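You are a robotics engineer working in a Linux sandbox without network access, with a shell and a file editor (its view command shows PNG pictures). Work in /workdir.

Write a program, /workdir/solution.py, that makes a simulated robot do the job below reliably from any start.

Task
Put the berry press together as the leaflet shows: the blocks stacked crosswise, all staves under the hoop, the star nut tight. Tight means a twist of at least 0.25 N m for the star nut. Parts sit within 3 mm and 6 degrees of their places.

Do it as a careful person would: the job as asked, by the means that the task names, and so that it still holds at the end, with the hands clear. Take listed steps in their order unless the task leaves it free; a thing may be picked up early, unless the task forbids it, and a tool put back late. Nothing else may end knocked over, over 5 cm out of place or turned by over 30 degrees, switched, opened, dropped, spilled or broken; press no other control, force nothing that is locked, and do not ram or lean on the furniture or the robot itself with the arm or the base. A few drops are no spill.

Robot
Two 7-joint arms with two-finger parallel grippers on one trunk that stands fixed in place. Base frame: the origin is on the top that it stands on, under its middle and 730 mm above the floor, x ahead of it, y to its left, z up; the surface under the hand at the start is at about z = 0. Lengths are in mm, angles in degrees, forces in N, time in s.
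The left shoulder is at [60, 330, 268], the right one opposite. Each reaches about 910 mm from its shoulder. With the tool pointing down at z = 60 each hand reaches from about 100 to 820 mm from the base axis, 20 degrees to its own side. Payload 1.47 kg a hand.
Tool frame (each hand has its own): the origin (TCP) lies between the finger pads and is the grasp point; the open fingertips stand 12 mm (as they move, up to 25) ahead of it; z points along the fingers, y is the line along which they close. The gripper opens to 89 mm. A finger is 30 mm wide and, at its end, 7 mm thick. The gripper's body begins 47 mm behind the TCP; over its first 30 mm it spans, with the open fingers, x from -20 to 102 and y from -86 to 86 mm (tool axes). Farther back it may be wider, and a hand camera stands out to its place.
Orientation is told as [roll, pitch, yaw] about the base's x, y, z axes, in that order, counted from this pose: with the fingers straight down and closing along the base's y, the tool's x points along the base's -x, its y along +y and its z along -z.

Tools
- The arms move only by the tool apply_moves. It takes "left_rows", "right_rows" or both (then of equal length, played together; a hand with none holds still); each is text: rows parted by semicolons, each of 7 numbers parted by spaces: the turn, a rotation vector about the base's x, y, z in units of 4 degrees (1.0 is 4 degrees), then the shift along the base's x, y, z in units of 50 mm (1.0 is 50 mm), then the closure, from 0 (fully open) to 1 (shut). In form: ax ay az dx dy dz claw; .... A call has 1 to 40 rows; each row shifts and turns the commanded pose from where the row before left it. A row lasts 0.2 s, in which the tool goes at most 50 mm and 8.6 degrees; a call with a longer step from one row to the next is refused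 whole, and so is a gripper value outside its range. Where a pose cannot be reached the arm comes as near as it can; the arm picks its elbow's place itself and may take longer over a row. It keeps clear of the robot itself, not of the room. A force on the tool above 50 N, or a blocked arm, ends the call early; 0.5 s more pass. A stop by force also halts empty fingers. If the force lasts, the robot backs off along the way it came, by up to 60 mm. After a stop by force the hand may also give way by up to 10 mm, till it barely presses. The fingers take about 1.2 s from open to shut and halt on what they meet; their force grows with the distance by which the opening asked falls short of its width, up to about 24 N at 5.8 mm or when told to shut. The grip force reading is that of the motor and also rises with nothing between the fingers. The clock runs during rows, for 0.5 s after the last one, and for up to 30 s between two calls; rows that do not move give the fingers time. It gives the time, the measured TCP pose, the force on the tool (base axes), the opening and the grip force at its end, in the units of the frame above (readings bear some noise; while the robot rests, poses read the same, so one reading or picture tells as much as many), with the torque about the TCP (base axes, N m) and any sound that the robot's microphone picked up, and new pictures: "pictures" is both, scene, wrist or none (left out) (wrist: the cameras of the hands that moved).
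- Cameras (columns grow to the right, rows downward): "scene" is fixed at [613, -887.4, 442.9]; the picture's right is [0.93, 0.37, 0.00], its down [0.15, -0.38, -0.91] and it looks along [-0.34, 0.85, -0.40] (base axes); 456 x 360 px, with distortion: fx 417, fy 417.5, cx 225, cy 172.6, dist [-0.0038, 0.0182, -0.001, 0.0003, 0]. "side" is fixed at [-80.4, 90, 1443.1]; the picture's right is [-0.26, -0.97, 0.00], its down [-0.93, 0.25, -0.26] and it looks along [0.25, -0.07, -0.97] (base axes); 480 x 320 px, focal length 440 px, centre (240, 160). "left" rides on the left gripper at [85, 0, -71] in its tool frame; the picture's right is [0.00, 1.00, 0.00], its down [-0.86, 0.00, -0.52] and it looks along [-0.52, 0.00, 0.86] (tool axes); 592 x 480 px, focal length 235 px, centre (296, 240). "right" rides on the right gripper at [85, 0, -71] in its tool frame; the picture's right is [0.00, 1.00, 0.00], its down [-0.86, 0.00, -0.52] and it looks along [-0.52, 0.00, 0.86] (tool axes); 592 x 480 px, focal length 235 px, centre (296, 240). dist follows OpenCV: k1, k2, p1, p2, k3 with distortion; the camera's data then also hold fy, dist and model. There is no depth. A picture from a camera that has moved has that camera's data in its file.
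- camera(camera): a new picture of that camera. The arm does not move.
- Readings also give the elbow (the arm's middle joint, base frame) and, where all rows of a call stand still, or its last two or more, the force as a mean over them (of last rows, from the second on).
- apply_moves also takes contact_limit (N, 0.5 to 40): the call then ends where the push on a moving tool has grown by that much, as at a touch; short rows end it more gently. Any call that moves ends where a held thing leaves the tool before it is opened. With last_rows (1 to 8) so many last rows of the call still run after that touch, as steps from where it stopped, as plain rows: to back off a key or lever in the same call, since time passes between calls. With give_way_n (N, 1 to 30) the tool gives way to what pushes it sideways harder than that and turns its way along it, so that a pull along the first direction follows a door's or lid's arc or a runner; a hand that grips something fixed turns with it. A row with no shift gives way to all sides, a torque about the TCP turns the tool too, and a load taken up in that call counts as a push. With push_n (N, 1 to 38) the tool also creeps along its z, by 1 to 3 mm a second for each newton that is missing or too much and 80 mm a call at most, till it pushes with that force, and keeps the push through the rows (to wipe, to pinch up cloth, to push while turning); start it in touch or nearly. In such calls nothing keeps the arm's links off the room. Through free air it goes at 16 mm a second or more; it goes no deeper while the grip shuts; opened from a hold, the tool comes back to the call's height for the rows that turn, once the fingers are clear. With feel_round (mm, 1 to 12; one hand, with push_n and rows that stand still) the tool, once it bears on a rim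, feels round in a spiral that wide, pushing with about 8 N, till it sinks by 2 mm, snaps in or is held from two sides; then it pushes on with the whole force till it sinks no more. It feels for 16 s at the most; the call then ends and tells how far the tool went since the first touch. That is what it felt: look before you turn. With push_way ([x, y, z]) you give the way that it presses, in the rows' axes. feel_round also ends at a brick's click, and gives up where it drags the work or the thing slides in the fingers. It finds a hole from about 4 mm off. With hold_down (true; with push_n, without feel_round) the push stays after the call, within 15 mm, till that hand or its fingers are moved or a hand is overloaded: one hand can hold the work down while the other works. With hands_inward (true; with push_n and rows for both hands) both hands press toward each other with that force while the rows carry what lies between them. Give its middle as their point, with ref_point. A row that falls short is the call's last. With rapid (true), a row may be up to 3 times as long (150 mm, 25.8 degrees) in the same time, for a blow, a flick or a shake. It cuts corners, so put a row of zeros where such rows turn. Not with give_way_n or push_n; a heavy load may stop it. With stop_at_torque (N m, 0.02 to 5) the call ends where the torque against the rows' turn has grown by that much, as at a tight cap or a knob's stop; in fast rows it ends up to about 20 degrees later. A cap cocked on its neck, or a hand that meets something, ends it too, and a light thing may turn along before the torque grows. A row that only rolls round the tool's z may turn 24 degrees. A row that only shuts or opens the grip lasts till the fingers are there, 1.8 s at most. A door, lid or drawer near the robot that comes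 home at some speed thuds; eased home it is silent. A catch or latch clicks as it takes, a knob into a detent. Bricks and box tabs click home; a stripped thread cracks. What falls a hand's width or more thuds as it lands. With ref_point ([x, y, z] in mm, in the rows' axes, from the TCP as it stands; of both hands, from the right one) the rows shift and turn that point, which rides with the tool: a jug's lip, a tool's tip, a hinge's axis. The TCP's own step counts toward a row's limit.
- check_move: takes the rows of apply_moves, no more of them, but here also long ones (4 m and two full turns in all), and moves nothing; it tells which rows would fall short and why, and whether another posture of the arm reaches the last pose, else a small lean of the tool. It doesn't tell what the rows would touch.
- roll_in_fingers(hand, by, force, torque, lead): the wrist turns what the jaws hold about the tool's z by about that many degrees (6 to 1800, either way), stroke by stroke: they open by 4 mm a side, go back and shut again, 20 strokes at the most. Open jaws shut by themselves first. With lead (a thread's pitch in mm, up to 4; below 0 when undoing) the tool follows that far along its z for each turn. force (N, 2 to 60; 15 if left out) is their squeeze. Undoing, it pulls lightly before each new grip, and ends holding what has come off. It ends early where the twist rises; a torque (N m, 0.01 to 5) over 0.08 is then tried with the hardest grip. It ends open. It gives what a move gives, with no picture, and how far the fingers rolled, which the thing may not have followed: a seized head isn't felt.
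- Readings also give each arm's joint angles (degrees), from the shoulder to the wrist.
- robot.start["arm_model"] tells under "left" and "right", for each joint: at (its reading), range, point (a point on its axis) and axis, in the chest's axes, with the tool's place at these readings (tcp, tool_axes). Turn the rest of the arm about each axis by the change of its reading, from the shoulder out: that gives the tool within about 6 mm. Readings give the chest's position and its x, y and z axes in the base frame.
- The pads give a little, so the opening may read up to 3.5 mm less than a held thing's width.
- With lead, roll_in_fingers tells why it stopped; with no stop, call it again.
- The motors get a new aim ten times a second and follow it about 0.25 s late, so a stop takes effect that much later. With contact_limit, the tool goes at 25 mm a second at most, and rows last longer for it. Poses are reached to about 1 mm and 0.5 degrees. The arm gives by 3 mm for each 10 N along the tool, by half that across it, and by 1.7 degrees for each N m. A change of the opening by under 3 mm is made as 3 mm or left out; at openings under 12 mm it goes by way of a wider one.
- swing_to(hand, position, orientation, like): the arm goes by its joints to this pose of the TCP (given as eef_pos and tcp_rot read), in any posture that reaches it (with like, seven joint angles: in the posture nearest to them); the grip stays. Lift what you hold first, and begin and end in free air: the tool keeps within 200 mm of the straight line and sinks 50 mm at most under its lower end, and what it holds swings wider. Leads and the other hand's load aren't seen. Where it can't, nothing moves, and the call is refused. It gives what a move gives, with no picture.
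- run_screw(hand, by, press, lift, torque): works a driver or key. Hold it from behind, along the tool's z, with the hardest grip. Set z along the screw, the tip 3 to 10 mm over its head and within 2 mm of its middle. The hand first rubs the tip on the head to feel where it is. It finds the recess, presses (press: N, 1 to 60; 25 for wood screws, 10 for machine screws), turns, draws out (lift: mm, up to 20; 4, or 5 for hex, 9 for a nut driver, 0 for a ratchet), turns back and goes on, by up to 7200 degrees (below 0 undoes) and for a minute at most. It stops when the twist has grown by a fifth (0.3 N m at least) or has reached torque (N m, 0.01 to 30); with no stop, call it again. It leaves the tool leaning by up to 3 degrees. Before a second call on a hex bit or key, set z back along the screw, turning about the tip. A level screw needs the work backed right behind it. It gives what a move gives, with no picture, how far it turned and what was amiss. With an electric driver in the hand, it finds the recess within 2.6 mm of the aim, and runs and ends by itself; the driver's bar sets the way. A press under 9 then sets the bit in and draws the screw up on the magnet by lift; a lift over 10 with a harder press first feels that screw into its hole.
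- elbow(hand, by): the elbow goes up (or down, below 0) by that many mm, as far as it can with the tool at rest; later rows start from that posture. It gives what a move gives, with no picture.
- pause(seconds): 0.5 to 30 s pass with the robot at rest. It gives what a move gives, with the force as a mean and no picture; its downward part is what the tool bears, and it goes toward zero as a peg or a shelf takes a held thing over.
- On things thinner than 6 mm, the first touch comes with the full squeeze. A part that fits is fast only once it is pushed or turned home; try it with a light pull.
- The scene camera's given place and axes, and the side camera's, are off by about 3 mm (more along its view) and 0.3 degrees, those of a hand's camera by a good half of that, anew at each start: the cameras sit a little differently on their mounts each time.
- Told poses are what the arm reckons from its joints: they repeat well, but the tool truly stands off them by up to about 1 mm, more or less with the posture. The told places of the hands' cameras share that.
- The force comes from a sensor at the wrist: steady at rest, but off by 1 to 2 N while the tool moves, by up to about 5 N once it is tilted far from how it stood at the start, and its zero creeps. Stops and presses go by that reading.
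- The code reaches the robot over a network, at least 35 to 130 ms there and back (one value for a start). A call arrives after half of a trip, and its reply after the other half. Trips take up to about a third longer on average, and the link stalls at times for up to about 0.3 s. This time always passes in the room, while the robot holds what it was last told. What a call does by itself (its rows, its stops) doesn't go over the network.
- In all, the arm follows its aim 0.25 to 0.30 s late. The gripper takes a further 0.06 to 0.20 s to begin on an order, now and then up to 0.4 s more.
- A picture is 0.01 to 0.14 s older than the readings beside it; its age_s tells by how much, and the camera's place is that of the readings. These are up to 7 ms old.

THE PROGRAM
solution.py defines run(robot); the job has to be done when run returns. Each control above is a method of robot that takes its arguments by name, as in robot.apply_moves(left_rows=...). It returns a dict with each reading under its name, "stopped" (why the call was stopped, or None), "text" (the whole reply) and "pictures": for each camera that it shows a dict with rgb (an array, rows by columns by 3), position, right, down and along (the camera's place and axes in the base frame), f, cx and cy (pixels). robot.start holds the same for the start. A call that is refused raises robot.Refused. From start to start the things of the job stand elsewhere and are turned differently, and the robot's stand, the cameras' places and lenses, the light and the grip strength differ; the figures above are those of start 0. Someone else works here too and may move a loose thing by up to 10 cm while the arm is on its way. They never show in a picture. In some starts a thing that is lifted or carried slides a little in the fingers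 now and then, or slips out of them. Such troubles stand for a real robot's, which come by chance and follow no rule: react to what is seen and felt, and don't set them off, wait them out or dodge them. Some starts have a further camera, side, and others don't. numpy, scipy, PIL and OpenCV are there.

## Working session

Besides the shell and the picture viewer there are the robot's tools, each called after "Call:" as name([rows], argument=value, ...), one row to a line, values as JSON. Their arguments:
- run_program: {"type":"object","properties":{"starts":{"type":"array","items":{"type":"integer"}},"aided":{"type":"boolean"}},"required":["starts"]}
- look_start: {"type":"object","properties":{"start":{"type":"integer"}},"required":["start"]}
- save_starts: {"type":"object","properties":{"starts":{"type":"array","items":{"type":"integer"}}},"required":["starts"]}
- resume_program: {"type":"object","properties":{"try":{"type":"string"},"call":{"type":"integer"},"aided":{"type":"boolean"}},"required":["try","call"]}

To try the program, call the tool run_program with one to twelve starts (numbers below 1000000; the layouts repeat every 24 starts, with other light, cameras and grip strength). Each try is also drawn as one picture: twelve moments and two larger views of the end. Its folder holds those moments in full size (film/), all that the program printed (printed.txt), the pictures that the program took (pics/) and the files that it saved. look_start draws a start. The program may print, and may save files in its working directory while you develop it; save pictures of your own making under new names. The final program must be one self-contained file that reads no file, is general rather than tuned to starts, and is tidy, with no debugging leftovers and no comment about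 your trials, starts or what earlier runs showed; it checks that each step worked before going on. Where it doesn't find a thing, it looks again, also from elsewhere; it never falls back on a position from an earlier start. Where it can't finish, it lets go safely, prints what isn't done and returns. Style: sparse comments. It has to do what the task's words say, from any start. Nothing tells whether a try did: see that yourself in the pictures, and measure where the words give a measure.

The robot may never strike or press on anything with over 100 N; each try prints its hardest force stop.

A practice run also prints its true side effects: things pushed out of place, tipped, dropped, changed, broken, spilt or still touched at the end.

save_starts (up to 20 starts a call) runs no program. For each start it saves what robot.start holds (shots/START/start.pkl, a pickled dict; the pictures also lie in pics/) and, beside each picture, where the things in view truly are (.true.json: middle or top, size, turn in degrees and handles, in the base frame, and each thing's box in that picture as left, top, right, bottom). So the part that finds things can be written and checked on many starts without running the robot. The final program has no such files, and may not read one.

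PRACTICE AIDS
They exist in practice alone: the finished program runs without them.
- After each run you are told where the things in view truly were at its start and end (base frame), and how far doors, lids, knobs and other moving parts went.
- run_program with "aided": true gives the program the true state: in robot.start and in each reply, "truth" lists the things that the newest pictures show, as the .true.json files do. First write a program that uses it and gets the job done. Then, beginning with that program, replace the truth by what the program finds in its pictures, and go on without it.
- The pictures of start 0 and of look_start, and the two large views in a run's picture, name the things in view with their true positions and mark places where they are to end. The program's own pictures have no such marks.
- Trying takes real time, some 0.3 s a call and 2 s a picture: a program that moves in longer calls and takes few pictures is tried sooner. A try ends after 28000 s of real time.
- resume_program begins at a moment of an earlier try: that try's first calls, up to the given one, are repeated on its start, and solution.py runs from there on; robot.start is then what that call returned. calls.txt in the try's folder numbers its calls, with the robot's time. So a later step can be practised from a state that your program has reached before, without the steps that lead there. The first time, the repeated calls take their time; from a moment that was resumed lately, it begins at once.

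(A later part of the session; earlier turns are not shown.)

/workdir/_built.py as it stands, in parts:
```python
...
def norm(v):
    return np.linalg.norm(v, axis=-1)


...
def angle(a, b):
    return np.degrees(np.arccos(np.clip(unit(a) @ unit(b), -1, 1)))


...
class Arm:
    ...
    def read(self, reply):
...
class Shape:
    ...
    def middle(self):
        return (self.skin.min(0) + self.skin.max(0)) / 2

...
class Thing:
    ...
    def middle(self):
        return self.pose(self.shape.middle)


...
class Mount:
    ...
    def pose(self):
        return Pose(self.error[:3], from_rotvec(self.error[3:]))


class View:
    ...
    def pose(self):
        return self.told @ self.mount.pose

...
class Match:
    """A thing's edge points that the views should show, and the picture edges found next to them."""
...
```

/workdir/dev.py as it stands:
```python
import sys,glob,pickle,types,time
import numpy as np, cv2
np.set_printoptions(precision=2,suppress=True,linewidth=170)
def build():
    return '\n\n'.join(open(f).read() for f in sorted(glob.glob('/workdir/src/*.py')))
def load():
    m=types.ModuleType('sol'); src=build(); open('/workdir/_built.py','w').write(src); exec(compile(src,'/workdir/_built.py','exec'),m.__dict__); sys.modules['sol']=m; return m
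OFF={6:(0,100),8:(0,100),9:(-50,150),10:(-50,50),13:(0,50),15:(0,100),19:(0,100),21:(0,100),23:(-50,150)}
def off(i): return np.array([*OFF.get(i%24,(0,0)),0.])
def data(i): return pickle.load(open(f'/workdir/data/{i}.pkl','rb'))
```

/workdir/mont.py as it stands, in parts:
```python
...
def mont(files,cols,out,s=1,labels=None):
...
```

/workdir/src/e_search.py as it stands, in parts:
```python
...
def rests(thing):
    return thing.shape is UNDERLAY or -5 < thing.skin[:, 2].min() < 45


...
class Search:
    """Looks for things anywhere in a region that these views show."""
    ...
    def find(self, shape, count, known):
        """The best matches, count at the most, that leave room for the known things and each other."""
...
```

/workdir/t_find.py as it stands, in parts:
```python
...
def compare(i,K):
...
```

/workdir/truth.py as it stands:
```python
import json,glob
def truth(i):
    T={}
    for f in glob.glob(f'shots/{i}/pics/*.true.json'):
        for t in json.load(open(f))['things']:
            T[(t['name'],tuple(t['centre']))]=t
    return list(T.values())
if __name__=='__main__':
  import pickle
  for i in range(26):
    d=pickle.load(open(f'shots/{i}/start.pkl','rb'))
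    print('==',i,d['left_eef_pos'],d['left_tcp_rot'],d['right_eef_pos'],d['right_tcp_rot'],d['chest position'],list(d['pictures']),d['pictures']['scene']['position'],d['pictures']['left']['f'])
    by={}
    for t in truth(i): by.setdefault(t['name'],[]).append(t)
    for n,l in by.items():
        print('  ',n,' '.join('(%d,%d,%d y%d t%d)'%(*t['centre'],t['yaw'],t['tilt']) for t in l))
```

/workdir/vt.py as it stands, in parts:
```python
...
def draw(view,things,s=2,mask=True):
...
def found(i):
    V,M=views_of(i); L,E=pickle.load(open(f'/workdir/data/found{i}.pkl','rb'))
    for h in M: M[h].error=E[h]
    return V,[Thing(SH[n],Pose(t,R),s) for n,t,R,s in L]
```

```bash
cd /workdir && cat src/e_search.py vt.py t_find.py par.sh xp.py
```

```text
# ---------------------------------------------------------------- finding things

def edge_lines(views, region, top):
    """Straight edges in space, from pairs of views and borne out by the others."""
    low, high = np.r_[region[0], -6], np.r_[region[1], top]
    eyes = np.array([view.pose.t for view in views])
    lines, owners = [], []
    for a, view in enumerate(views):
        rays = view.segments
        apart = norm(eyes - eyes[a])
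        for b in [b for b in np.argsort(apart) if apart[b] > 40][:7]:
            other = views[b].segments
            planes = unit(np.cross(other[:, 0], other[:, 1]))
            depth = (planes @ (eyes[b] - eyes[a])) / (rays @ planes.T + 1e-9)
            height = eyes[a, 2] + depth * rays[:, :, 2:]
            crossing = np.abs(unit(np.cross(rays[:, 0], rays[:, 1])) @ planes.T) < 0.985
            i, j = np.nonzero(((height > low[2]) & (height < top) & (depth > 0)).all(1) & crossing)
            ends = eyes[a] + depth[i, :, j][..., None] * rays[i]
            first, last = unit(other[j, 0]), unit(other[j, 1])
            place = np.einsum('nkj,nj->nk', unit(ends - eyes[b]) - first[:, None], last - first) / norm(last - first)[:, None] ** 2
            shared = np.minimum(place.max(1), 1) - np.maximum(place.min(1), 0)
            keep = (shared > 0.6 * np.maximum(np.ptp(place, axis=1), 1)) & ((ends > low) & (ends < high)).all((1, 2))
            keep &= norm(ends[:, 0] - ends[:, 1]) > 35
            lines.append(ends[keep])
            owners.append(a * 10000 + i[keep])
    lines, owners = np.concatenate(lines + [np.empty((0, 2, 3))]), np.concatenate(owners + [[]])
    way = lines[:, 1] - lines[:, 0]
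    points = lines[:, :1] + np.linspace(0.08, 0.92, 8)[:, None] * way[:, None]
    total, seen = support(views, points.reshape(-1, 3), np.repeat(unit(way), 8, 0))
    score = total.reshape(-1, 8).sum(1) / (seen.reshape(-1, 8).sum(1) + 8)
    order = np.argsort(-score)
    order = order[np.sort(np.unique(owners[order], return_index=True)[1])]
    kept = np.empty((0, 2, 3))
    for line in lines[order[score[order] > 0.3]]:
        if not (np.minimum(norm(kept - line).max(1), norm(kept - line[::-1]).max(1)) < 5).any():
            kept = np.r_[kept, [line]]
    return kept


def box_seeds(views, shape, lines):
    """For each line, the best pose of a box that has it as a long edge."""
    long_axis = int(shape.half.argmax())
    axes = np.roll(np.eye(3), -long_axis, 1)
    length, wide, thick = shape.half @ axes
    lengths = norm(lines[:, 1] - lines[:, 0])
    t, R, owners = [], [], []
    for k in np.flatnonzero((lengths > 0.9 * length) & (lengths < 2.2 * length)):
        start, end = lines[k]
        d = unit(end - start)
        u = unit(np.cross(d, EZ if abs(d[2]) < 0.9 else EX))
        across = polar(1, np.arange(0, 360, 10)) @ np.array([u, np.cross(d, u), d])
        frames = np.stack([np.tile(d, (36, 1)), across, np.cross(d, across)], 2)
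        middles = [(start + end) / 2] if lengths[k] > 2 * length - 8 else [start + d * length, end - d * length]
        for middle, side in itertools.product(middles, (-1, 1)):
            centres = middle + frames @ vec(0, wide, side * thick)
            lowest = centres[:, 2] - np.abs(frames[:, 2]) @ (length, wide, thick)
            rests = (lowest > -6) & (lowest < 45)
            t.append(centres[rests])
            R.append(frames[rests] @ axes.T)
            owners.append(np.full(rests.sum(), k))
    if not t:
        return []
    t, R, owners = np.concatenate(t), np.concatenate(R), np.concatenate(owners)
    scores = rough_scores(views, shape, t, R, stride=5)
    order = np.argsort(-scores)
    order = order[np.sort(np.unique(owners[order], return_index=True)[1])]
    return [Thing(shape, Pose(t[k], R[k]), scores[k]) for k in order]


def board_seeds(views, lines):
    seeds = []
    for start, end in lines:
        uphill = unit(end - start) * np.sign(end[2] - start[2])
        if abs(90 - angle(uphill, EZ) - BOARD_SLOPE) < 6 and norm(end - start) > 60:
            R = turn(EZ, heading(uphill) - 90) @ turn(EX, BOARD_SLOPE)
            foot = start + uphill * (3 - start[2]) / uphill[2]
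            seeds += [Pose(foot + R @ (BOARD.half * (side, 1, -1)), R) for side in (-1, 1)]
    scores = rough_scores(views, BOARD, np.array([p.t for p in seeds]), np.array([p.R for p in seeds]))
    return [Thing(BOARD, pose, score) for pose, score in zip(seeds, scores)]


class Planes:
    """Evidence for level edges at given heights, on a grid over a region."""

    CELL, WAYS = 2.5, 8

    def __init__(self, views, region):
        self.views, self.maps = views, {}
        self.grid = np.stack(np.meshgrid(*(np.arange(a, b, self.CELL) for a, b in zip(*region)), [0.0], indexing='ij'), -1)[:, :, 0]

    def at(self, z):
        if z not in self.maps:
            points = self.grid.reshape(-1, 3) + z * EZ
            sums = [support(self.views, points, np.tile(polar(1, k * 180 / self.WAYS), (len(points), 1))) for k in range(self.WAYS)]
            self.maps[z] = np.array([total / (seen + 0.7) for total, seen in sums]).reshape(self.WAYS, *self.grid.shape[:2])
        return self.maps[z]

    def seeds(self, shape, R, z, yaws, count):
        """The best poses of the shape, turned by R and then by each yaw, with its top outline at z."""
        points, tangents = shape.points @ R.T, shape.tangents @ R.T
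        level = np.abs(tangents[:, 2]) < 0.1
        heights, numbers = np.unique(points[level, 2].round() + 1e-3, return_counts=True)
        top = heights[np.argmax(numbers + heights * 0.1)]
        pick = np.flatnonzero(level & (np.abs(points[:, 2] - top) < 3))
        pick = pick[::1 + len(pick) // 60]
        rim = int(norm(points[pick, :2]).max() / self.CELL) + 2
        evidence = np.pad(self.at(z), ((0, 0), (rim, rim), (rim, rim)))
        rows, columns = self.grid.shape[:2]
        scores = np.zeros((len(yaws), rows, columns), np.float32)
        for score, yaw in zip(scores, yaws):
            cells = np.rint(points[pick] @ turn(EZ, yaw).T / self.CELL).astype(int) + rim
            ways = np.rint((heading(tangents[pick].T) + yaw) * self.WAYS / 180).astype(int) % self.WAYS
            for (i, j, _), k in zip(cells, ways):
                score += evidence[k, i:i + rows, j:j + columns]
        best = scores.max(0) / len(pick)
        i, j = np.nonzero((best == cv2.dilate(best, np.ones((7, 7)))) & (best > 0.15))
        return [Thing(shape, Pose(self.grid[i[k], j[k]] + (z - top) * EZ, turn(EZ, yaws[scores[:, i[k], j[k]].argmax()]) @ R), best[i[k], j[k]])
                for k in np.argsort(-best[i, j])[:count]]


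def usual_rests(shape):
    """Turn, height of the top outline and yaws to try, for the ways in which the shape usually lies."""
    upright, half_turn = np.eye(3), np.arange(0, 180, 7.5)
    return {PRESS: [(upright, 50, np.arange(0, 36, 6))],
            UNDERLAY: [(upright, 8, np.arange(-10, 11))],
            RACK: [(upright, 26, np.arange(0, 180, 3))],
            STRAINER: [(upright, 8, [0])],
            DISC: [(upright, 16, [0]), (upright, 8, [0])],
            HOOP: [(upright, 26, [0]), (upright, 16, [0])],
            NUT: [(upright, 50, np.arange(0, 60, 10))],
            PLATE: [(upright, z, np.arange(0, 360, 7.5)) for z in (16, 26)],
            BLOCK: [(R, 26, half_turn) for R in (upright, turn(EX, 90))],
            STAVE: [(upright, 104, half_turn), (turn(EX, 90), 16, half_turn)]}[shape]


def overlap(a, b, depth=4.0):
    """Whether two things would have to pass through each other."""
    if UNDERLAY in (a.shape, b.shape):
        return a.shape is b.shape
    if norm(a.middle - b.middle) > a.shape.radius + b.shape.radius:
        return False
    if {a.shape, b.shape} == {RACK, STAVE} and abs(a.pose.R[2, 2] * b.pose.R[2, 2]) > 0.95:
        return False
    for first, second in ((a, b), (b, a)):
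        points = second.pose.local(first.pose(first.shape.core))
        if any((box_distance(points - middle, half) < 3 - depth).any() for middle, half in second.shape.solids):
            return True
    return a.shape is b.shape and norm(a.middle - b.middle) < 9


def rests(thing):
    return thing.shape is UNDERLAY or -5 < thing.skin[:, 2].min() < 45


def alike(a, b):
    if norm(a.pose.t - b.pose.t) > 7:
        return False
    return (np.abs(np.sum(a.pose.R * b.pose.R, 0)) > 0.95).all()


class Search:
    """Looks for things anywhere in a region that these views show."""

    def __init__(self, views, region):
        self.views, self.region = views, region
        self.planes = Planes(views, region)

    def lines(self):
        return edge_lines(self.views, self.region, 290)

    def seeds(self, shape):
        if shape is BOARD:
            return board_seeds(self.views, self.lines)
        seeds = [seed for R, z, yaws in usual_rests(shape) for seed in self.planes.seeds(shape, R, z, yaws, 20 * shape.count)]
        if shape in (BLOCK, STAVE):
            seeds += box_seeds(self.views, shape, self.lines[self.lines[:, :, 2].max(1) < 135])
        return seeds

    def find(self, shape, count, known):
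        """The best matches, count at the most, that leave room for the known things and each other."""
        tried, found = [], []
        for seed in sorted(self.seeds(shape), key=lambda thing: -thing.score):
            if len(tried) >= 10 + 12 * count or seed.score < 0.25:
                break
            crowd = sum(norm(seed.pose.t - other.pose.t) < 20 for other in tried)
            if crowd < 4 and not any(alike(seed, other) for other in tried) and not any(overlap(seed, other, 6) for other in known):
                tried.append(seed)
        for thing in tried:
            fit(thing, self.views, known, LEVEL if shape in (PRESS, UNDERLAY) else ANY)
        while len(found) < count:
            tried = [t for t in tried if t.score > 0.2 and rests(t) and not any(overlap(t, other) for other in found[-1:] or known)]
            for thing in tried:
                if found and norm(thing.pose.t - found[-1].pose.t) < 150:
                    rate(thing, self.views, known + found)
            best = max(tried, key=lambda thing: thing.score, default=None)
            if best is None or best.score < CONVINCING:
                break
            found.append(best)
        self.rest = tried
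        return found


CONVINCING = 0.35
import dev,pickle,time,cv2,numpy as np
from mont import mont
S=dev.load(); globals().update({k:v for k,v in S.__dict__.items() if not k.startswith('__')})
from truth import truth
def mkview(p,M):
    tool=Pose(p['pos'],Rotation.from_euler('xyz',p['rot'],degrees=True).as_matrix()@DOWN)
    v=View(p,M[p['hand']],tool,p['opening']); v.tag=p.get('tag'); return v
def views_of(i):
    M={h:Mount() for h in HANDS}
    return [mkview(p,M) for p in dev.data(i)],M
COL={'stave':(0,255,0),'block':(255,255,0),'base':(0,255,255)}
def draw(view,things,s=2,mask=True):
    im=view.rgb[...,::-1].copy()
    if mask: im[~view.free]=(im[~view.free]*.6+(60,0,0)).astype(np.uint8)
    im=cv2.resize(im,None,fx=s,fy=s,interpolation=cv2.INTER_CUBIC)
    for t in things:
        m=Match(t,[view],things)
        for u,v in view.project(t.pose(t.shape.points[m.index])):
            cv2.circle(im,(int(((u+.5)*s-.5)*16),int(((v+.5)*s-.5)*16)),14,COL.get(t.shape.name,(255,0,255)),-1,cv2.LINE_AA,4)
    return im
def desc(t):
    R=t.pose.R; return '%-11s %s yaw %6.1f tilt %5.1f sc %.2f'%(t.shape.name,t.pose.t.round(1),heading(R[:,0]),angle(R[:,2],EZ),t.score)
SH={s.name:s for s in (PRESS,UNDERLAY,RACK,BOARD,HOOP,STRAINER,DISC,PLATE,NUT,BLOCK,STAVE)}
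def found(i):
    V,M=views_of(i); L,E=pickle.load(open(f'/workdir/data/found{i}.pkl','rb'))
    for h in M: M[h].error=E[h]
    return V,[Thing(SH[n],Pose(t,R),s) for n,t,R,s in L]
from vt import *
import sys
NAME={'round strainer':STRAINER,'half pressing plate':PLATE,'press block':BLOCK,'red thrust disc':DISC,'basket stave':STAVE}
def compare(i,K):
    out=[]
    for t in truth(i):
        sh=NAME[t['name']]; c=np.array(t['centre']); L=[k for k in K if k.shape is sh]
        if not L: out.append('MISSING '+sh.name); continue
        k=min(L,key=lambda k:norm(k.middle-c)); e=k.middle-c; tl=angle(k.pose.R[:,2],EZ); dt=min(tl,180-tl)-min(t['tilt'],180-t['tilt'])
        if norm(e)>15: out.append('MISSING %s %s t%d'%(sh.name,c,t['tilt']))
        elif norm(e)>3.5 or abs(dt)>4: out.append('%s %s y%d t%d err %s dtilt %.1f sc %.2f'%(sh.name,c,t['yaw'],t['tilt'],e.round(1),dt,k.score))
    return out
def go(i):
    V,M=views_of(i); t0=time.time()
    SV=V[:18]
    s=Search(SV,(vec(-90,-600),vec(800,600)))
    K=s.find(PRESS,1,[]); calibrate(K,V,[],[LEVEL])
    s=Search(SV,(vec(-90,-600),vec(800,600)))
    txt=''
    for sh in (UNDERLAY,RACK,BOARD,HOOP,STRAINER,DISC,PLATE,NUT,BLOCK,STAVE):
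        f=s.find(sh,sh.count,K); K+=f
        rest=[t.score for t in s.rest if not any(overlap(t,o) for o in f)]
        txt+=' %s %d %.2f/%.2f'%(sh.name[:5],len(f),min([t.score for t in f]+[9]),max(rest+[0]))
    print(i,'%.0fs'%(time.time()-t0),txt)
    for l in compare(i,K): print('     ',l)
    pickle.dump(([(k.shape.name,k.pose.t,k.pose.R,k.score) for k in K],{h:M[h].error for h in M}),open(f'data/found{i}.pkl','wb'))
    sys.stdout.flush()
    return V,K
if __name__=='__main__':
    for i in map(int,sys.argv[1:]): go(i)
export OMP_NUM_THREADS=1 OPENBLAS_NUM_THREADS=1
p=$1; shift; a=(); b=(); k=0
for x in "$@"; do if (( k%2 )); then b+=($x); else a+=($x); fi; k=$((k+1)); done
python $p ${a[@]} > v/o1.txt 2>&1 & python $p ${b[@]} > v/o2.txt 2>&1; wait; cat v/o1.txt v/o2.txt
import sys; sys.path.insert(0,'/workdir')
import dev,pickle,cv2,numpy as np
S=dev.load(); globals().update({k:v for k,v in S.__dict__.items() if not k.startswith('__')})
LOG=open('log.txt','w')
def log(*a): print(*a,file=LOG,flush=True)
def st(a,tag=''):
    log(tag,'t%.1f'%a.reply['time'],a.pose.t,np.array(a.reply[a.name+'_tcp_rot']),'F',a.force,'T',a.torque,'op',a.opening,a.reply[a.name+'_grasp_force'],a.stopped or '')
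def fly(a,p,z=230):
    if a.pose.t[2]<z-5: a.move(Pose([*a.pose.t[:2],z],a.pose.R))
    p=Pose([*p.t[:2],max(z,p.t[2])],p.R)
    q,ok=a.chain.solve([p]); 
    if not ok[0]: log('no ik',p.t,q)
    a.swing(p,q[0]); 
    if a.stopped or abs(a.joints-q[0]).max()>10: log('swing',a.stopped,a.joints,q[0])
def pic(a,name,cam=None):
    cam=cam or a.name
    r=a.robot.camera(camera=cam); p=r['pictures'][cam]; p.update(hand=cam,pos=r.get(cam+'_eef_pos'),rot=r.get(cam+'_tcp_rot'),opening=r.get(cam+'_opening'))
    cv2.imwrite(name+'.png',p['rgb'][...,::-1]); pickle.dump(p,open(name+'.pkl','wb')); return r
def tr(r,word):
    for t in r.get('truth',[]):
        if word in t['name']: log('   truth',t['name'],t['centre'],t['yaw'],t['tilt'],t['foot_top_z'])
def watch(a,target,az,dist=220,elev=40):
    R=hand_down(az,31-(90-elev)-6); d=-polar(np.cos(np.radians(elev)),az+180,np.sin(np.radians(elev)))
    return Pose(np.array(target)-dist*d-R@[85,0,-71.],R)
C=vec(340,-75,0)
def Rtool(z,y): 
    z=unit(np.array(z,float)); y=unit(np.array(y,float)); return np.c_[np.cross(y,z),y,z]
def best(a,opts):
    """opts: list of (pick,place); choose by j7 margin"""
    c=[]
    for g,p in opts:
        q,ok=a.chain.solve([g,p,g.shifted(EZ*150),p.shifted(EZ*120)]); c.append((not ok.all())*1000+abs(q[:,6]).max()+abs(q[:,4]).max())
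    return opts[int(np.argmin(c))]
def pick(a,g,w,name,word,gap=16):
    a.grip(min(89,w+gap)); fly(a,g); a.move(g.shifted(EZ*30)); a.move(g,contact_limit=6); st(a,'down')
    a.grip(0); st(a,'shut'); a.shift(EZ*(230-g.t[2])); tr(pic(a,name),word)
def check(a,*path):
    rows=[];last=a.pose
    for g in path:
        rows.append(' '.join('%.4f'%v for v in (*rotvec(g.R@last.R.T)/4,*(g.t-last.t)/50,a.claw))); last=g
    r=a.robot.check_move(**{a.name+'_rows':';'.join(rows)}); return r
```

```bash
cd /workdir && cat mont.py truth.py && ls v | head -50 && ls shots/0 shots/0/pics && cat m4.py
```

```text
import cv2,numpy as np,sys
def mont(files,cols,out,s=1,labels=None):
    ims=[cv2.imread(f) if isinstance(f,str) else f for f in files]
    ims=[cv2.resize(i,None,fx=s,fy=s,interpolation=cv2.INTER_CUBIC if s>1 else cv2.INTER_AREA) if i is not None else np.zeros((10,10,3),np.uint8) for i in ims]
    h=max(i.shape[0] for i in ims);w=max(i.shape[1] for i in ims)
    rows=(len(ims)+cols-1)//cols
    M=np.zeros((rows*h,cols*w,3),np.uint8)
    for k,i in enumerate(ims):
        i=i.copy()
        if labels: cv2.putText(i,str(labels[k]),(5,20),0,0.6,(0,255,0),2)
        M[k//cols*h:k//cols*h+i.shape[0],k%cols*w:k%cols*w+i.shape[1]]=i
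    cv2.imwrite(out,M)
import json,glob
def truth(i):
    T={}
    for f in glob.glob(f'shots/{i}/pics/*.true.json'):
        for t in json.load(open(f))['things']:
            T[(t['name'],tuple(t['centre']))]=t
    return list(T.values())
if __name__=='__main__':
  import pickle
  for i in range(26):
    d=pickle.load(open(f'shots/{i}/start.pkl','rb'))
    print('==',i,d['left_eef_pos'],d['left_tcp_rot'],d['right_eef_pos'],d['right_tcp_rot'],d['chest position'],list(d['pictures']),d['pictures']['scene']['position'],d['pictures']['left']['f'])
    by={}
    for t in truth(i): by.setdefault(t['name'],[]).append(t)
    for n,l in by.items():
        print('  ',n,' '.join('(%d,%d,%d y%d t%d)'%(*t['centre'],t['yaw'],t['tilt']) for t in l))
a.png
b.png
c.png
o1.txt
o2.txt
shots/0:
pics
start.pkl

shots/0/pics:
000_left.json
000_left.png
000_left.true.json
000_right.json
000_right.png
000_right.true.json
000_scene.json
000_scene.png
000_scene.true.json
000_side.json
000_side.png
000_side.true.json
from m3 import *
from mont import mont
X=np.load('bundle.npy')
def cams(i):
    C=[mk(p) for p in data(i)]
    for c in C:
        d=X[i][12:18] if c.hand=='left' else X[i][18:]
        c.c=c.c+d[:3]@c.R; c.R=Rot.from_rotvec(np.radians(d[3:])).as_matrix()@c.R
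    return C
def comp(C,x0,x1,y0,y1,z,res):
    Xg,Yg=np.meshgrid(np.arange(x0,x1,res),np.arange(y0,y1,res),indexing='ij'); P=np.stack([Xg,Yg,Xg*0+z],-1); L=[]
    for c in C:
        uv=c.proj(P).astype(np.float32); ok=(uv[...,0]>1)&(uv[...,0]<590)&(uv[...,1]>1)&((uv[...,1]<275)|((uv[...,1]<400)&(abs(uv[...,0]-296)<78)))&((P-c.c)@c.R[2]>0)
        im=cv2.remap(c.rgb,uv[...,0],uv[...,1],cv2.INTER_CUBIC).astype(np.float32); im[~ok]=np.nan; L.append(im)
    return np.nan_to_num(np.nanmean(L,0)).astype(np.uint8)[...,::-1].copy()
if __name__=='__main__':
    import warnings; warnings.simplefilter('ignore')
    C=cams(12)
    im=comp([c for c in C if c.tag=='survey'],100,850,-600,450,8,1/1.3)
    for x in range(100,850,50):
        for y in range(-600,450,50): cv2.circle(im,(int((y+600)*1.3),int((x-100)*1.3)),2,(0,255,0) if x%100 or y%100 else (255,0,0),-1)
    cv2.imwrite('v/a.png',im)
```

View /workdir/start0/pics/000_scene.png

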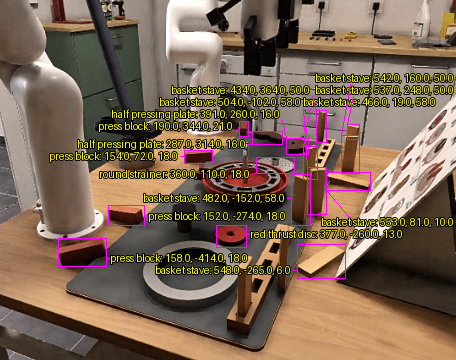

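View /workdir/start0/pics/000_side.png

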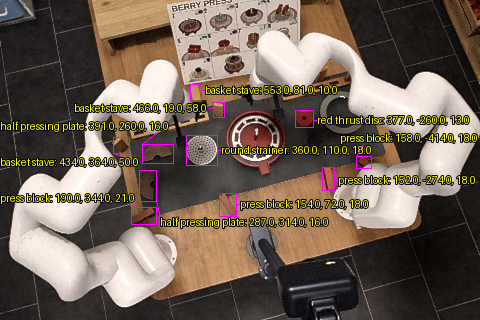

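```bash
cd /workdir && python -c "
import dev,numpy as np
from truth import truth
by={}
for i in range(24):
    o=dev.off(i)
    for t in truth(i): by.setdefault(t['name'],[]).append([*(np.array(t['centre'])-o),t['tilt'],t['yaw'],i])
for n,l in by.items():
    l=np.array(l); print(n,len(l),l.min(0),l.max(0))
l=np.array(by['basket stave'])
for i in range(24):
    print(i,' '.join('(%d,%d,%d t%d)'%tuple(r[:4]) for r in l[l[:,5]==i]))
for n in ['press block','half pressing plate','round strainer','red thrust disc']:
    l=np.array(by[n]); print(n,' '.join('%d:(%d,%d,%d t%d)'%(r[5],*r[:4]) for r in l if r[3]>1))
"

```

```text
round strainer 24 [ 336.   94.   18.    0. -101.    0.] [398. 136.  18.   0. 129.  23.]
half pressing plate 48 [ 239.  127.   13.    0. -180.    0.] [427. 360.  16.  17. 175.  23.]
press block 96 [  22. -419.   11.    0. -175.    0.] [249. 344.  21.  90. 176.  23.]
red thrust disc 24 [ 366. -272.   13.    0. -180.    0.] [501. -58.  13.   0. 172.  23.]
basket stave 192 [ 211. -504.    6.    0. -179.    0.] [618. 365.  58.  96. 179.  23.]
0 (553,81,10 t95) (466,19,58 t0) (537,248,50 t0) (542,160,50 t0) (434,364,50 t0) (504,-102,58 t0) (482,-152,58 t0) (548,-265,6 t90)
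1 (494,-51,58 t0) (557,112,10 t94) (569,165,16 t90) (542,208,50 t0) (540,348,50 t0) (470,-235,58 t0) (464,-182,58 t0) (508,-369,58 t0)
2 (470,85,58 t0) (573,93,8 t90) (500,176,58 t0) (501,283,58 t0) (417,356,50 t0) (560,-202,13 t82) (486,2,58 t0) (569,-342,6 t90)
3 (506,-66,58 t0) (552,118,6 t90) (541,239,50 t0) (538,353,50 t0) (542,289,50 t0) (532,-130,50 t0) (519,-206,50 t0) (433,-296,58 t0)
4 (509,-31,58 t0) (527,50,50 t0) (578,292,6 t90) (576,263,16 t90) (441,287,58 t0) (507,-233,58 t0) (499,-141,58 t0) (492,-504,50 t0)
5 (536,-134,50 t0) (479,-64,58 t0) (533,149,50 t0) (430,243,58 t0) (574,228,16 t90) (529,-195,50 t0) (470,-289,58 t0) (470,-343,58 t0)
6 (566,99,16 t90) (498,33,58 t0) (335,365,50 t0) (574,350,6 t90) (580,228,6 t90) (492,-128,58 t0) (562,-184,45 t46) (577,-503,6 t90)
7 (465,-26,58 t0) (494,32,58 t0) (507,194,58 t0) (506,282,58 t0) (391,230,58 t0) (472,-68,58 t0) (558,-104,22 t72) (509,-377,58 t0)
8 (470,-38,58 t0) (484,-98,58 t0) (545,285,50 t0) (399,330,58 t0) (543,194,50 t0) (543,-139,11 t96) (532,-261,50 t0) (470,-343,58 t0)
9 (530,137,50 t0) (443,94,58 t0) (502,223,58 t0) (378,363,50 t0) (432,362,50 t0) (507,-65,58 t0) (478,-109,58 t0) (470,-343,58 t0)
10 (474,34,58 t0) (423,90,58 t0) (526,358,50 t0) (543,225,50 t0) (527,310,50 t0) (558,-228,27 t64) (491,-163,58 t0) (582,-414,6 t90)
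11 (533,26,50 t0) (470,139,58 t0) (542,235,50 t0) (536,340,50 t0) (534,187,50 t0) (493,-48,58 t0) (561,-264,11 t84) (470,-343,58 t0)
12 (506,133,58 t0) (561,7,14 t81) (470,193,58 t0) (506,315,58 t0) (543,255,50 t0) (459,-53,58 t0) (501,-136,58 t0) (470,-343,58 t0)
13 (441,48,58 t0) (489,-45,58 t0) (508,332,58 t0) (618,147,50 t0) (428,210,58 t0) (498,-289,58 t0) (470,-289,58 t0) (302,-326,58 t0)
14 (553,9,35 t66) (540,86,50 t0) (504,186,58 t0) (514,351,50 t0) (545,265,50 t0) (464,-2,58 t0) (560,-284,16 t90) (503,-327,58 t0)
15 (554,-174,33 t54) (470,139,58 t0) (401,335,58 t0) (573,206,16 t90) (499,275,58 t0) (467,20,58 t0) (561,-267,34 t52) (274,-196,58 t0)
16 (493,22,58 t0) (559,58,24 t74) (535,222,50 t0) (364,205,58 t0) (587,311,6 t90) (555,-160,6 t90) (530,-46,50 t0) (446,-350,58 t0)
17 (498,90,58 t0) (506,31,58 t0) (412,341,58 t0) (530,273,50 t0) (545,211,50 t0) (554,-5,33 t67) (559,-202,21 t72) (470,-343,58 t0)
18 (538,-59,50 t0) (528,41,50 t0) (540,338,50 t0) (544,225,50 t0) (570,188,6 t90) (460,-192,58 t0) (553,-130,32 t68) (507,-473,58 t0)
19 (486,-108,58 t0) (494,96,58 t0) (536,198,50 t0) (498,305,58 t0) (385,310,58 t0) (554,30,30 t69) (497,-156,58 t0) (580,-399,6 t90)
20 (477,-29,58 t0) (508,18,58 t0) (494,184,58 t0) (544,158,50 t0) (542,218,50 t0) (496,-164,58 t0) (499,-110,58 t0) (502,-446,58 t0)
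21 (465,-5,58 t0) (556,-28,6 t90) (484,342,58 t0) (384,341,58 t0) (496,166,58 t0) (474,-90,58 t0) (485,-134,58 t0) (506,-307,58 t0)
22 (498,-75,58 t0) (559,52,45 t47) (576,274,6 t90) (527,183,50 t0) (439,228,58 t0) (488,-151,58 t0) (558,-208,23 t72) (211,-473,58 t0)
23 (525,27,50 t0) (485,-30,58 t0) (336,364,50 t0) (479,363,50 t0) (542,284,50 t0) (558,-220,23 t81) (476,-81,58 t0) (470,-343,58 t0)
press block 0:(154,72,18 t7) 0:(152,-274,18 t7) 0:(158,-414,18 t8) 2:(170,-236,19 t14) 2:(146,-416,17 t6) 3:(154,-33,11 t90) 3:(150,-187,17 t7) 3:(159,-406,18 t8) 4:(153,29,11 t90) 4:(156,-54,18 t8) 5:(166,-235,19 t9) 6:(148,-158,11 t90) 6:(172,-375,19 t14) 7:(151,82,17 t8) 8:(145,-37,11 t90) 8:(172,-399,19 t13) 9:(159,281,18 t9) 9:(149,63,17 t7) 10:(148,0,17 t7) 10:(142,-125,11 t90) 11:(163,43,19 t9) 13:(154,196,18 t7) 14:(158,283,18 t10) 14:(162,2,18 t9) 15:(152,-75,17 t8) 15:(153,-302,18 t7) 16:(157,-34,11 t90) 17:(170,225,19 t10) 17:(150,44,11 t90) 17:(161,-169,18 t9) 17:(146,-393,17 t7) 18:(155,-172,11 t90) 18:(153,-279,18 t7) 19:(149,310,17 t7) 19:(155,-87,17 t8) 19:(153,23,18 t7) 20:(166,108,19 t10) 20:(177,-376,21 t14) 21:(154,188,11 t90) 21:(169,58,19 t14) 21:(171,-307,20 t10) 21:(161,-392,18 t9) 22:(153,-371,11 t90) 23:(150,-23,17 t26)
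half pressing plate 4:(359,351,15 t17) 5:(400,353,15 t12) 13:(427,356,14 t13) 19:(377,360,13 t12)
round strainer 
red thrust disc 
```

```bash
cd /workdir && python - <<'E'
import re
s=open('t_find.py').read()
s=s.replace("""    s=Search(SV,(vec(-90,-600),vec(800,600)))
    txt=''
    for sh in (UNDERLAY,RACK,""","""    s=Search(SV,(vec(-90,-600),vec(800,600)))
    K+=s.find(UNDERLAY,1,K); c=K[-1].pose.t[:2]
    s=Search(SV,(c-(400,480),c+(345,480)))
    txt=''
    for sh in (RACK,""")
s=s.replace("""    for l in compare(i,K): print('     ',l)""","""    for l in compare(i,K): print('     ',l)
    T=[np.array(t['centre']) for t in truth(i)]
    print('      extra',' '.join('%s%s t%d %.2f c%.1f'%(k.shape.name[:3],(k.middle-dev.off(i)).round(),angle(k.pose.R[:,2],EZ),k.score,Match(k,SV,K).coverage) for k in K if k.shape in (STAVE,NUT,HOOP) and norm(np.array(T)-k.middle).min()>15))""")
open('t_find.py','w').write(s)
s=open('src/e_search.py').read()
s=s.replace("""        while len(found) < count:
            tried = [t for t in tried if t.score > 0.2 and rests(t)""","""        tried = [t for t in tried if shape is BOARD or (t.middle[:2] == np.clip(t.middle[:2], *self.region)).all()]
        while len(found) < count:
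            tried = [t for t in tried if t.score > 0.2 and rests(t)""")
open('src/e_search.py','w').write(s)
E
time bash par.sh t_find.py $(seq 0 23)
```

```text
Traceback (most recent call last):
  File "/workdir/t_find.py", line 34, in <module>
    for i in map(int,sys.argv[1:]): go(i)
                                    ~~^^^
  File "/workdir/t_find.py", line 19, in go
    K+=s.find(UNDERLAY,1,K); c=K[-1].pose.t[:2]
       ~~~~~~^^^^^^^^^^^^^^
  File "/workdir/_built.py", line 822, in find
    tried = [t for t in tried if shape is BOARD or (t.middle[:2] == np.clip(t.middle[:2], *self.region)).all()]
                                                    ^^^^^^^^
  File "/workdir/_built.py", line 355, in middle
    return self.pose(self.shape.middle)
                     ^^^^^^^^^^^^^^^^^
  File "/workdir/_built.py", line 261, in middle
    return (self.skin.min(0) + self.skin.max(0)) / 2
            ~~~~~~~~~~~~~^^^
ValueError: zero-size array to reduction operation minimum which has no identity
Traceback (most recent call last):
  File "/workdir/t_find.py", line 34, in <module>
    for i in map(int,sys.argv[1:]): go(i)
                                    ~~^^^
  File "/workdir/t_find.py", line 19, in go
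    K+=s.find(UNDERLAY,1,K); c=K[-1].pose.t[:2]
       ~~~~~~^^^^^^^^^^^^^^
  File "/workdir/_built.py", line 822, in find
    tried = [t for t in tried if shape is BOARD or (t.middle[:2] == np.clip(t.middle[:2], *self.region)).all()]
                                                    ^^^^^^^^
  File "/workdir/_built.py", line 355, in middle
    return self.pose(self.shape.middle)
                     ^^^^^^^^^^^^^^^^^
  File "/workdir/_built.py", line 261, in middle
    return (self.skin.min(0) + self.skin.max(0)) / 2
            ~~~~~~~~~~~~~^^^
ValueError: zero-size array to reduction operation minimum which has no identity
real	0m3.147s
user	0m5.646s
sys	0m0.398s
```

```bash
cd /workdir && sed -i 's/tried = \[t for t in tried if shape is BOARD or (t.middle\[:2\] == np.clip(t.middle\[:2\], \*self.region)).all()\]/tried = [t for t in tried if shape is BOARD or (t.pose.t[:2] == np.clip(t.pose.t[:2], *self.region)).all()]/' src/e_search.py && time bash par.sh t_find.py $(seq 0 23)
```

```text
0 22s  rack 2 0.77/0.29 leafl 1 0.74/0.35 hoop 1 0.90/0.33 strai 1 0.74/0.32 thrus 1 0.91/0.33 half  2 0.77/0.40 star  1 0.51/0.23 block 4 0.69/0.47 stave 10 0.56/0.54
      MISSING stave [434. 364.  50.] t0
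      extra hoo[ 360. -392.   16.] t0 0.90 c6.3 sta[ 282. -263.   31.] t3 0.51 c3.6 sta[ 470. -449.   55.] t2 0.57 c2.4 sta[ 500. -354.   55.] t179 0.57 c3.0 sta[ 498. -419.   17.] t87 0.56 c3.1
2 20s  rack 2 0.73/0.34 leafl 1 0.79/0.34 hoop 1 0.90/0.29 strai 1 0.74/0.39 thrus 1 0.72/0.31 half  2 0.80/0.37 star  1 0.54/0.00 block 4 0.68/0.50 stave 10 0.51/0.49
      extra hoo[ 292. -398.   17.] t0 0.90 c5.1 sta[ 436. -315.   33.] t1 0.54 c4.2 sta[ 505. -405.   56.] t0 0.60 c3.4 sta[ 292. -285.   57.] t179 0.53 c3.1
4 22s  rack 2 0.74/0.32 leafl 1 0.82/0.37 hoop 1 0.91/0.28 strai 1 0.79/0.35 thrus 1 0.89/0.34 half  2 0.67/0.37 star  1 0.49/0.23 block 4 0.59/0.50 stave 10 0.51/0.51
      block [223. 310.  21.] y-153 t0 err [-0.8  0.7 -1.4] dtilt 4.2 sc 0.59
      MISSING stave [ 507. -233.   58.] t0
      MISSING stave [ 499. -141.   58.] t0
      extra hoo[ 333. -406.   17.] t0 0.91 c6.1 sta[ 265. -260.   31.] t2 0.49 c3.1 sta[ 469. -450.   56.] t0 0.59 c2.3 sta[ 166. -408.   12.] t93 0.55 c1.6 sta[497. 132.  18.] t89 0.53 c5.0 sta[497. 231.  18.] t90 0.54 c4.2
6 22s  rack 2 0.82/0.24 leafl 1 0.78/0.29 hoop 1 0.90/0.29 strai 1 0.80/0.28 thrus 1 0.86/0.30 half  2 0.72/0.37 star  1 0.45/0.00 block 4 0.66/0.44 stave 10 0.52/0.50
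      MISSING stave [580. 328.   6.] t90
      extra hoo[ 340. -457.   16.] t0 0.90 c6.0 sta[ 280. -244.   30.] t3 0.45 c5.4 sta[ 469. -451.   56.] t0 0.55 c3.1 sta[497. 160.  17.] t88 0.52 c3.6 sta[497. 258.  18.] t89 0.53 c3.3
8 24s  rack 2 0.80/0.33 leafl 1 0.88/0.38 hoop 1 0.92/0.31 strai 1 0.85/0.35 thrus 1 0.92/0.33 half  2 0.77/0.41 star  1 0.46/0.00 block 4 0.72/0.49 stave 10 0.57/0.57
      extra hoo[ 332. -417.   17.] t0 0.92 c6.0 sta[ 284. -265.   30.] t3 0.46 c5.7 sta[ 520. -498.   47.] t0 0.60 c3.8 sta[588. -15.  24.] t86 0.59 c6.3
10 24s  rack 2 0.87/0.42 leafl 1 0.81/0.35 hoop 1 0.91/0.31 strai 1 0.83/0.34 thrus 1 0.90/0.33 half  2 0.83/0.40 star  1 0.49/0.00 block 4 0.63/0.59 stave 10 0.58/0.57
      extra hoo[ 345. -401.   18.] t0 0.91 c5.1 sta[ 303. -231.   31.] t3 0.49 c3.7 sta[ 479. -486.   55.] t1 0.61 c3.1 sta[ 471. -397.   57.] t0 0.59 c2.9
12 23s  rack 2 0.76/0.00 leafl 1 0.81/0.36 hoop 1 0.91/0.32 strai 1 0.78/0.37 thrus 1 0.89/0.31 half  2 0.81/0.38 star  1 0.52/0.00 block 4 0.70/0.48 stave 10 0.53/0.51
      extra hoo[ 337. -442.   17.] t0 0.91 c5.8 sta[ 285. -247.   31.] t1 0.52 c4.3 sta[ 498. -389.   55.] t1 0.58 c3.0 sta[ 506. -446.   55.] t0 0.58 c2.7
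14 23s  rack 2 0.77/0.30 leafl 1 0.65/0.27 hoop 1 0.91/0.36 strai 1 0.61/0.30 thrus 1 0.85/0.38 half  2 0.66/0.40 star  1 0.50/0.24 block 4 0.57/0.49 stave 10 0.49/0.49
      block [162.   2.  18.] y147 t9 err [ 0.1 -2.1  3.8] dtilt -1.1 sc 0.58
      stave [ 560. -284.   16.] y9 t90 err [ 0.4 -1.5 -3.5] dtilt -0.1 sc 0.54
      extra hoo[ 344. -398.   18.] t0 0.91 c6.1 sta[ 290. -265.   31.] t3 0.50 c3.6 sta[ 179. -472.   55.] t0 0.65 c1.3 sta[ 504. -391.   57.] t0 0.59 c3.3
16 21s  rack 2 0.85/0.31 leafl 1 0.81/0.39 hoop 1 0.92/0.34 strai 1 0.82/0.33 thrus 1 0.91/0.34 half  2 0.80/0.37 star  1 0.52/0.00 block 4 0.68/0.49 stave 10 0.55/0.53
      MISSING stave [364. 205.  58.] t0
      extra hoo[ 346. -400.   17.] t0 0.92 c6.1 sta[ 298. -244.   32.] t1 0.52 c4.8 sta[ 581. -334.   12.] t90 0.64 c3.6 sta[498. 136.  17.] t92 0.58 c5.4 sta[ 503. -388.   57.] t0 0.55 c3.9
18 21s  rack 2 0.74/0.00 leafl 1 0.79/0.39 hoop 1 0.94/0.33 strai 1 0.81/0.41 thrus 1 0.92/0.33 half  2 0.86/0.39 star  1 0.54/0.23 block 4 0.69/0.52 stave 10 0.58/0.58
      extra hoo[ 346. -400.   17.] t0 0.94 c6.1 sta[ 297. -244.   31.] t1 0.54 c4.7 sta[ 471. -396.   56.] t1 0.65 c2.6 sta[ 471. -450.   56.] t1 0.63 c2.0
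20 22s  rack 2 0.80/0.35 leafl 1 0.85/0.33 hoop 1 0.92/0.30 strai 1 0.79/0.41 thrus 1 0.85/0.35 half  2 0.82/0.39 star  1 0.58/0.24 block 4 0.72/0.52 stave 10 0.55/0.55
      MISSING stave [544. 158.  50.] t0
      extra hoo[ 345. -400.   17.] t0 0.92 c6.3 sta[ 215. -479.   30.] t2 0.58 c1.7 sta[ 470. -449.   56.] t1 0.62 c2.3 sta[ 307. -505.   49.] t179 0.58 c3.9 sta[497. 115.  18.] t87 0.57 c4.7
22 22s  rack 2 0.85/0.35 leafl 1 0.76/0.29 hoop 1 0.93/0.30 strai 1 0.83/0.32 thrus 1 0.92/0.34 half  2 0.82/0.39 star  1 0.45/0.25 block 4 0.71/0.50 stave 10 0.56/0.55
      MISSING stave [439. 228.  58.] t0
      extra hoo[ 345. -399.   17.] t0 0.93 c6.2 sta[ 269. -227.   31.] t3 0.45 c4.1 sta[ 568. -478.    4.] t90 0.64 c3.7 sta[ 494. -426.   57.] t179 0.61 c3.1 sta[ 497. -276.   19.] t89 0.56 c4.4
1 21s  rack 2 0.73/0.34 leafl 1 0.87/0.38 hoop 1 0.94/0.30 strai 1 0.79/0.32 thrus 1 0.90/0.33 half  2 0.84/0.39 star  1 0.50/0.24 block 4 0.74/0.59 stave 10 0.56/0.50
      extra hoo[ 345. -399.   17.] t0 0.94 c6.2 sta[ 302. -212.   31.] t0 0.50 c5.9 sta[ 573. -476.    4.] t90 0.71 c3.9 sta[ 470. -395.   56.] t1 0.61 c2.6
3 21s  rack 2 0.86/0.27 leafl 1 0.82/0.37 hoop 1 0.92/0.34 strai 1 0.79/0.34 thrus 1 0.87/0.36 half  2 0.85/0.42 star  0 9.00/0.25 block 4 0.68/0.52 stave 10 0.55/0.53
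      extra hoo[ 345. -400.   16.] t0 0.92 c6.1 sta[ 265. -235.   58.] t0 0.62 c2.9 sta[ 224. -494.   55.] t0 0.55 c0.9
5 22s  rack 2 0.74/0.29 leafl 1 0.81/0.35 hoop 1 0.92/0.34 strai 1 0.75/0.33 thrus 1 0.91/0.34 half  2 0.70/0.38 star  1 0.50/0.00 block 4 0.65/0.59 stave 10 0.53/0.51
      extra hoo[ 345. -400.   16.] t0 0.92 c6.3 sta[ 282. -235.   30.] t3 0.50 c4.5 sta[ 585. -508.    3.] t90 0.71 c4.3 sta[ 443. -475.   56.] t0 0.57 c2.8
7 21s  rack 2 0.86/0.00 leafl 1 0.76/0.37 hoop 1 0.93/0.31 strai 1 0.80/0.43 thrus 1 0.91/0.31 half  2 0.77/0.41 star  1 0.54/0.00 block 4 0.71/0.52 stave 10 0.55/0.54
      extra hoo[ 345. -399.   18.] t0 0.93 c6.2 sta[ 297. -244.   32.] t1 0.54 c4.7 sta[ 561. -288.   15.] t78 0.68 c4.2 sta[ 493. -473.   56.] t1 0.60 c2.8
9 24s  rack 2 0.79/0.36 leafl 1 0.76/0.34 hoop 1 0.87/0.32 strai 1 0.80/0.38 thrus 1 0.87/0.38 half  2 0.73/0.40 star  1 0.47/0.21 block 4 0.61/0.57 stave 10 0.54/0.51
      half plate [226. 481.  16.] y-153 t0 err [-0.3 -0.5  5. ] dtilt 0.4 sc 0.79
      MISSING stave [328. 513.  50.] t0
      extra hoo[ 345. -400.   16.] t0 0.87 c6.2 sta[ 297. -244.   30.] t2 0.47 c3.6 sta[ 225. -467.   55.] t0 0.65 c1.5 sta[607. 353.  53.] t90 0.56 c2.8 sta[227. 340.  57.] t91 0.55 c1.2
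11 23s  rack 2 0.77/0.00 leafl 1 0.79/0.29 hoop 1 0.92/0.31 strai 1 0.80/0.37 thrus 1 0.90/0.31 half  2 0.75/0.37 star  1 0.52/0.00 block 4 0.66/0.51 stave 10 0.54/0.52
      stave [ 561. -264.   11.] y-84 t84 err [ 0.3 -4.3  1.7] dtilt -0.1 sc 0.62
      extra hoo[ 345. -401.   18.] t0 0.92 c6.2 sta[ 298. -246.   32.] t2 0.52 c4.8 sta[ 571. -349.   15.] t90 0.68 c4.0 sta[ 504. -438.   57.] t0 0.54 c3.4
13 22s  rack 2 0.82/0.00 leafl 1 0.88/0.39 hoop 1 0.92/0.33 strai 1 0.81/0.39 thrus 1 0.91/0.34 half  2 0.80/0.40 star  1 0.51/0.22 block 4 0.71/0.53 stave 10 0.57/0.56
      MISSING stave [428. 260.  58.] t0
      extra hoo[ 340. -439.   17.] t0 0.92 c6.2 sta[ 298. -243.   30.] t3 0.51 c6.2 sta[ 572. -403.    4.] t90 0.69 c3.3 sta[ 494. -489.   56.] t0 0.59 c3.1 sta[ 574. -516.   47.] t89 0.59 c3.1
15 22s  rack 2 0.77/0.00 leafl 1 0.75/0.35 hoop 1 0.91/0.30 strai 1 0.86/0.37 thrus 1 0.90/0.36 half  2 0.80/0.43 star  1 0.61/0.00 block 4 0.66/0.52 stave 10 0.55/0.51
      MISSING stave [499. 375.  58.] t0
      extra hoo[ 332. -420.   17.] t0 0.91 c6.1 sta[ 185. -484.   31.] t3 0.61 c1.9 sta[ 471. -396.   56.] t179 0.58 c2.7 sta[ 491. -491.   56.] t0 0.56 c3.1 sta[ 498. -321.   20.] t90 0.55 c4.2
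17 21s  rack 2 0.79/0.31 leafl 1 0.72/0.31 hoop 1 0.92/0.30 strai 1 0.74/0.27 thrus 1 0.82/0.34 half  2 0.65/0.39 star  1 0.42/0.21 block 4 0.66/0.53 stave 10 0.51/0.51
      MISSING stave [530. 273.  50.] t0
      extra hoo[ 344. -399.   16.] t0 0.92 c6.3 sta[ 271. -220.   29.] t4 0.42 c4.4 sta[ 198. -489.   54.] t0 0.59 c1.6 sta[ 481. -393.   62.] t91 0.56 c2.9 sta[ 498. -478.   55.] t0 0.54 c2.9
19 21s  rack 2 0.79/0.00 leafl 1 0.80/0.36 hoop 1 0.90/0.29 strai 1 0.83/0.30 thrus 1 0.88/0.35 half  2 0.58/0.39 star  1 0.47/0.00 block 4 0.63/0.50 stave 10 0.52/0.52
      MISSING stave [536. 298.  50.] t0
      extra hoo[ 346. -401.   18.] t0 0.90 c6.4 sta[ 291. -271.   32.] t2 0.47 c6.2 sta[ 586. -328.    6.] t89 0.63 c5.2 sta[ 498. -358.   19.] t88 0.53 c4.2 sta[498. 160.  17.] t92 0.53 c3.6
21 22s  rack 2 0.84/0.27 leafl 1 0.87/0.36 hoop 1 0.92/0.32 strai 1 0.89/0.38 thrus 1 0.92/0.32 half  2 0.80/0.40 star  1 0.53/0.23 block 4 0.70/0.50 stave 10 0.51/0.50
      extra hoo[ 345. -400.   17.] t0 0.92 c6.4 sta[ 297. -245.   32.] t2 0.53 c6.4 sta[ 507. -372.   56.] t0 0.58 c3.7 sta[498. 233.  18.] t94 0.52 c3.1
23 21s  rack 2 0.86/0.31 leafl 1 0.83/0.41 hoop 1 0.89/0.32 strai 1 0.87/0.34 thrus 1 0.92/0.37 half  2 0.83/0.42 star  1 0.48/0.00 block 4 0.65/0.55 stave 10 0.57/0.55
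      MISSING stave [426.  69.  58.] t0
      extra hoo[ 345. -401.   17.] t0 0.89 c6.3 sta[ 300. -270.   31.] t3 0.48 c3.7 sta[ 573. -514.    3.] t89 0.74 c4.0 sta[ 499. -398.   58.] t0 0.62 c3.8 sta[418. 351.  41.] t90 0.57 c2.9
real	4m25.402s
user	8m42.186s
sys	0m1.114s
```

```bash
cd /workdir && python - <<'E'
from vt import *
ims=[]
for i,k in ((3,1),(3,5),(4,8),(17,10)):
    V,K=found(i)
    ims.append(draw(V[k],K,s=1.4,mask=False))
mont(ims,2,'v/a.png')
V,K=found(3)
for k,v in enumerate(V[:18]): print(k,v.pose.t.round(),v.pose.R[:,2].round(2))
E
```

```text
0 [240. 132. 332.] [-0.07 -0.   -1.  ]
1 [ 239. -131.  329.] [-0.07  0.   -1.  ]
2 [239. 271. 331.] [-0.06  0.01 -1.  ]
3 [ 239. -270.  329.] [-0.07 -0.   -1.  ]
4 [240. 411. 331.] [-0.06  0.   -1.  ]
5 [ 239. -410.  328.] [-0.07 -0.   -1.  ]
6 [399. 411. 332.] [ 0.33  0.   -0.94]
7 [ 400. -411.  329.] [ 0.33  0.   -0.94]
8 [399. 272. 331.] [ 0.33  0.   -0.94]
9 [ 399. -271.  328.] [ 0.33 -0.   -0.94]
10 [399. 130. 331.] [ 0.33  0.   -0.94]
11 [ 399. -131.  328.] [ 0.33 -0.   -0.94]
12 [519. 133. 331.] [ 0.11 -0.   -0.99]
13 [ 518. -131.  329.] [ 0.11  0.   -0.99]
14 [519. 271. 331.] [ 0.11  0.01 -0.99]
15 [ 519. -270.  329.] [ 0.11 -0.01 -0.99]
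16 [520. 411. 332.] [ 0.11  0.   -0.99]
17 [ 519. -411.  328.] [ 0.11  0.   -0.99]
```

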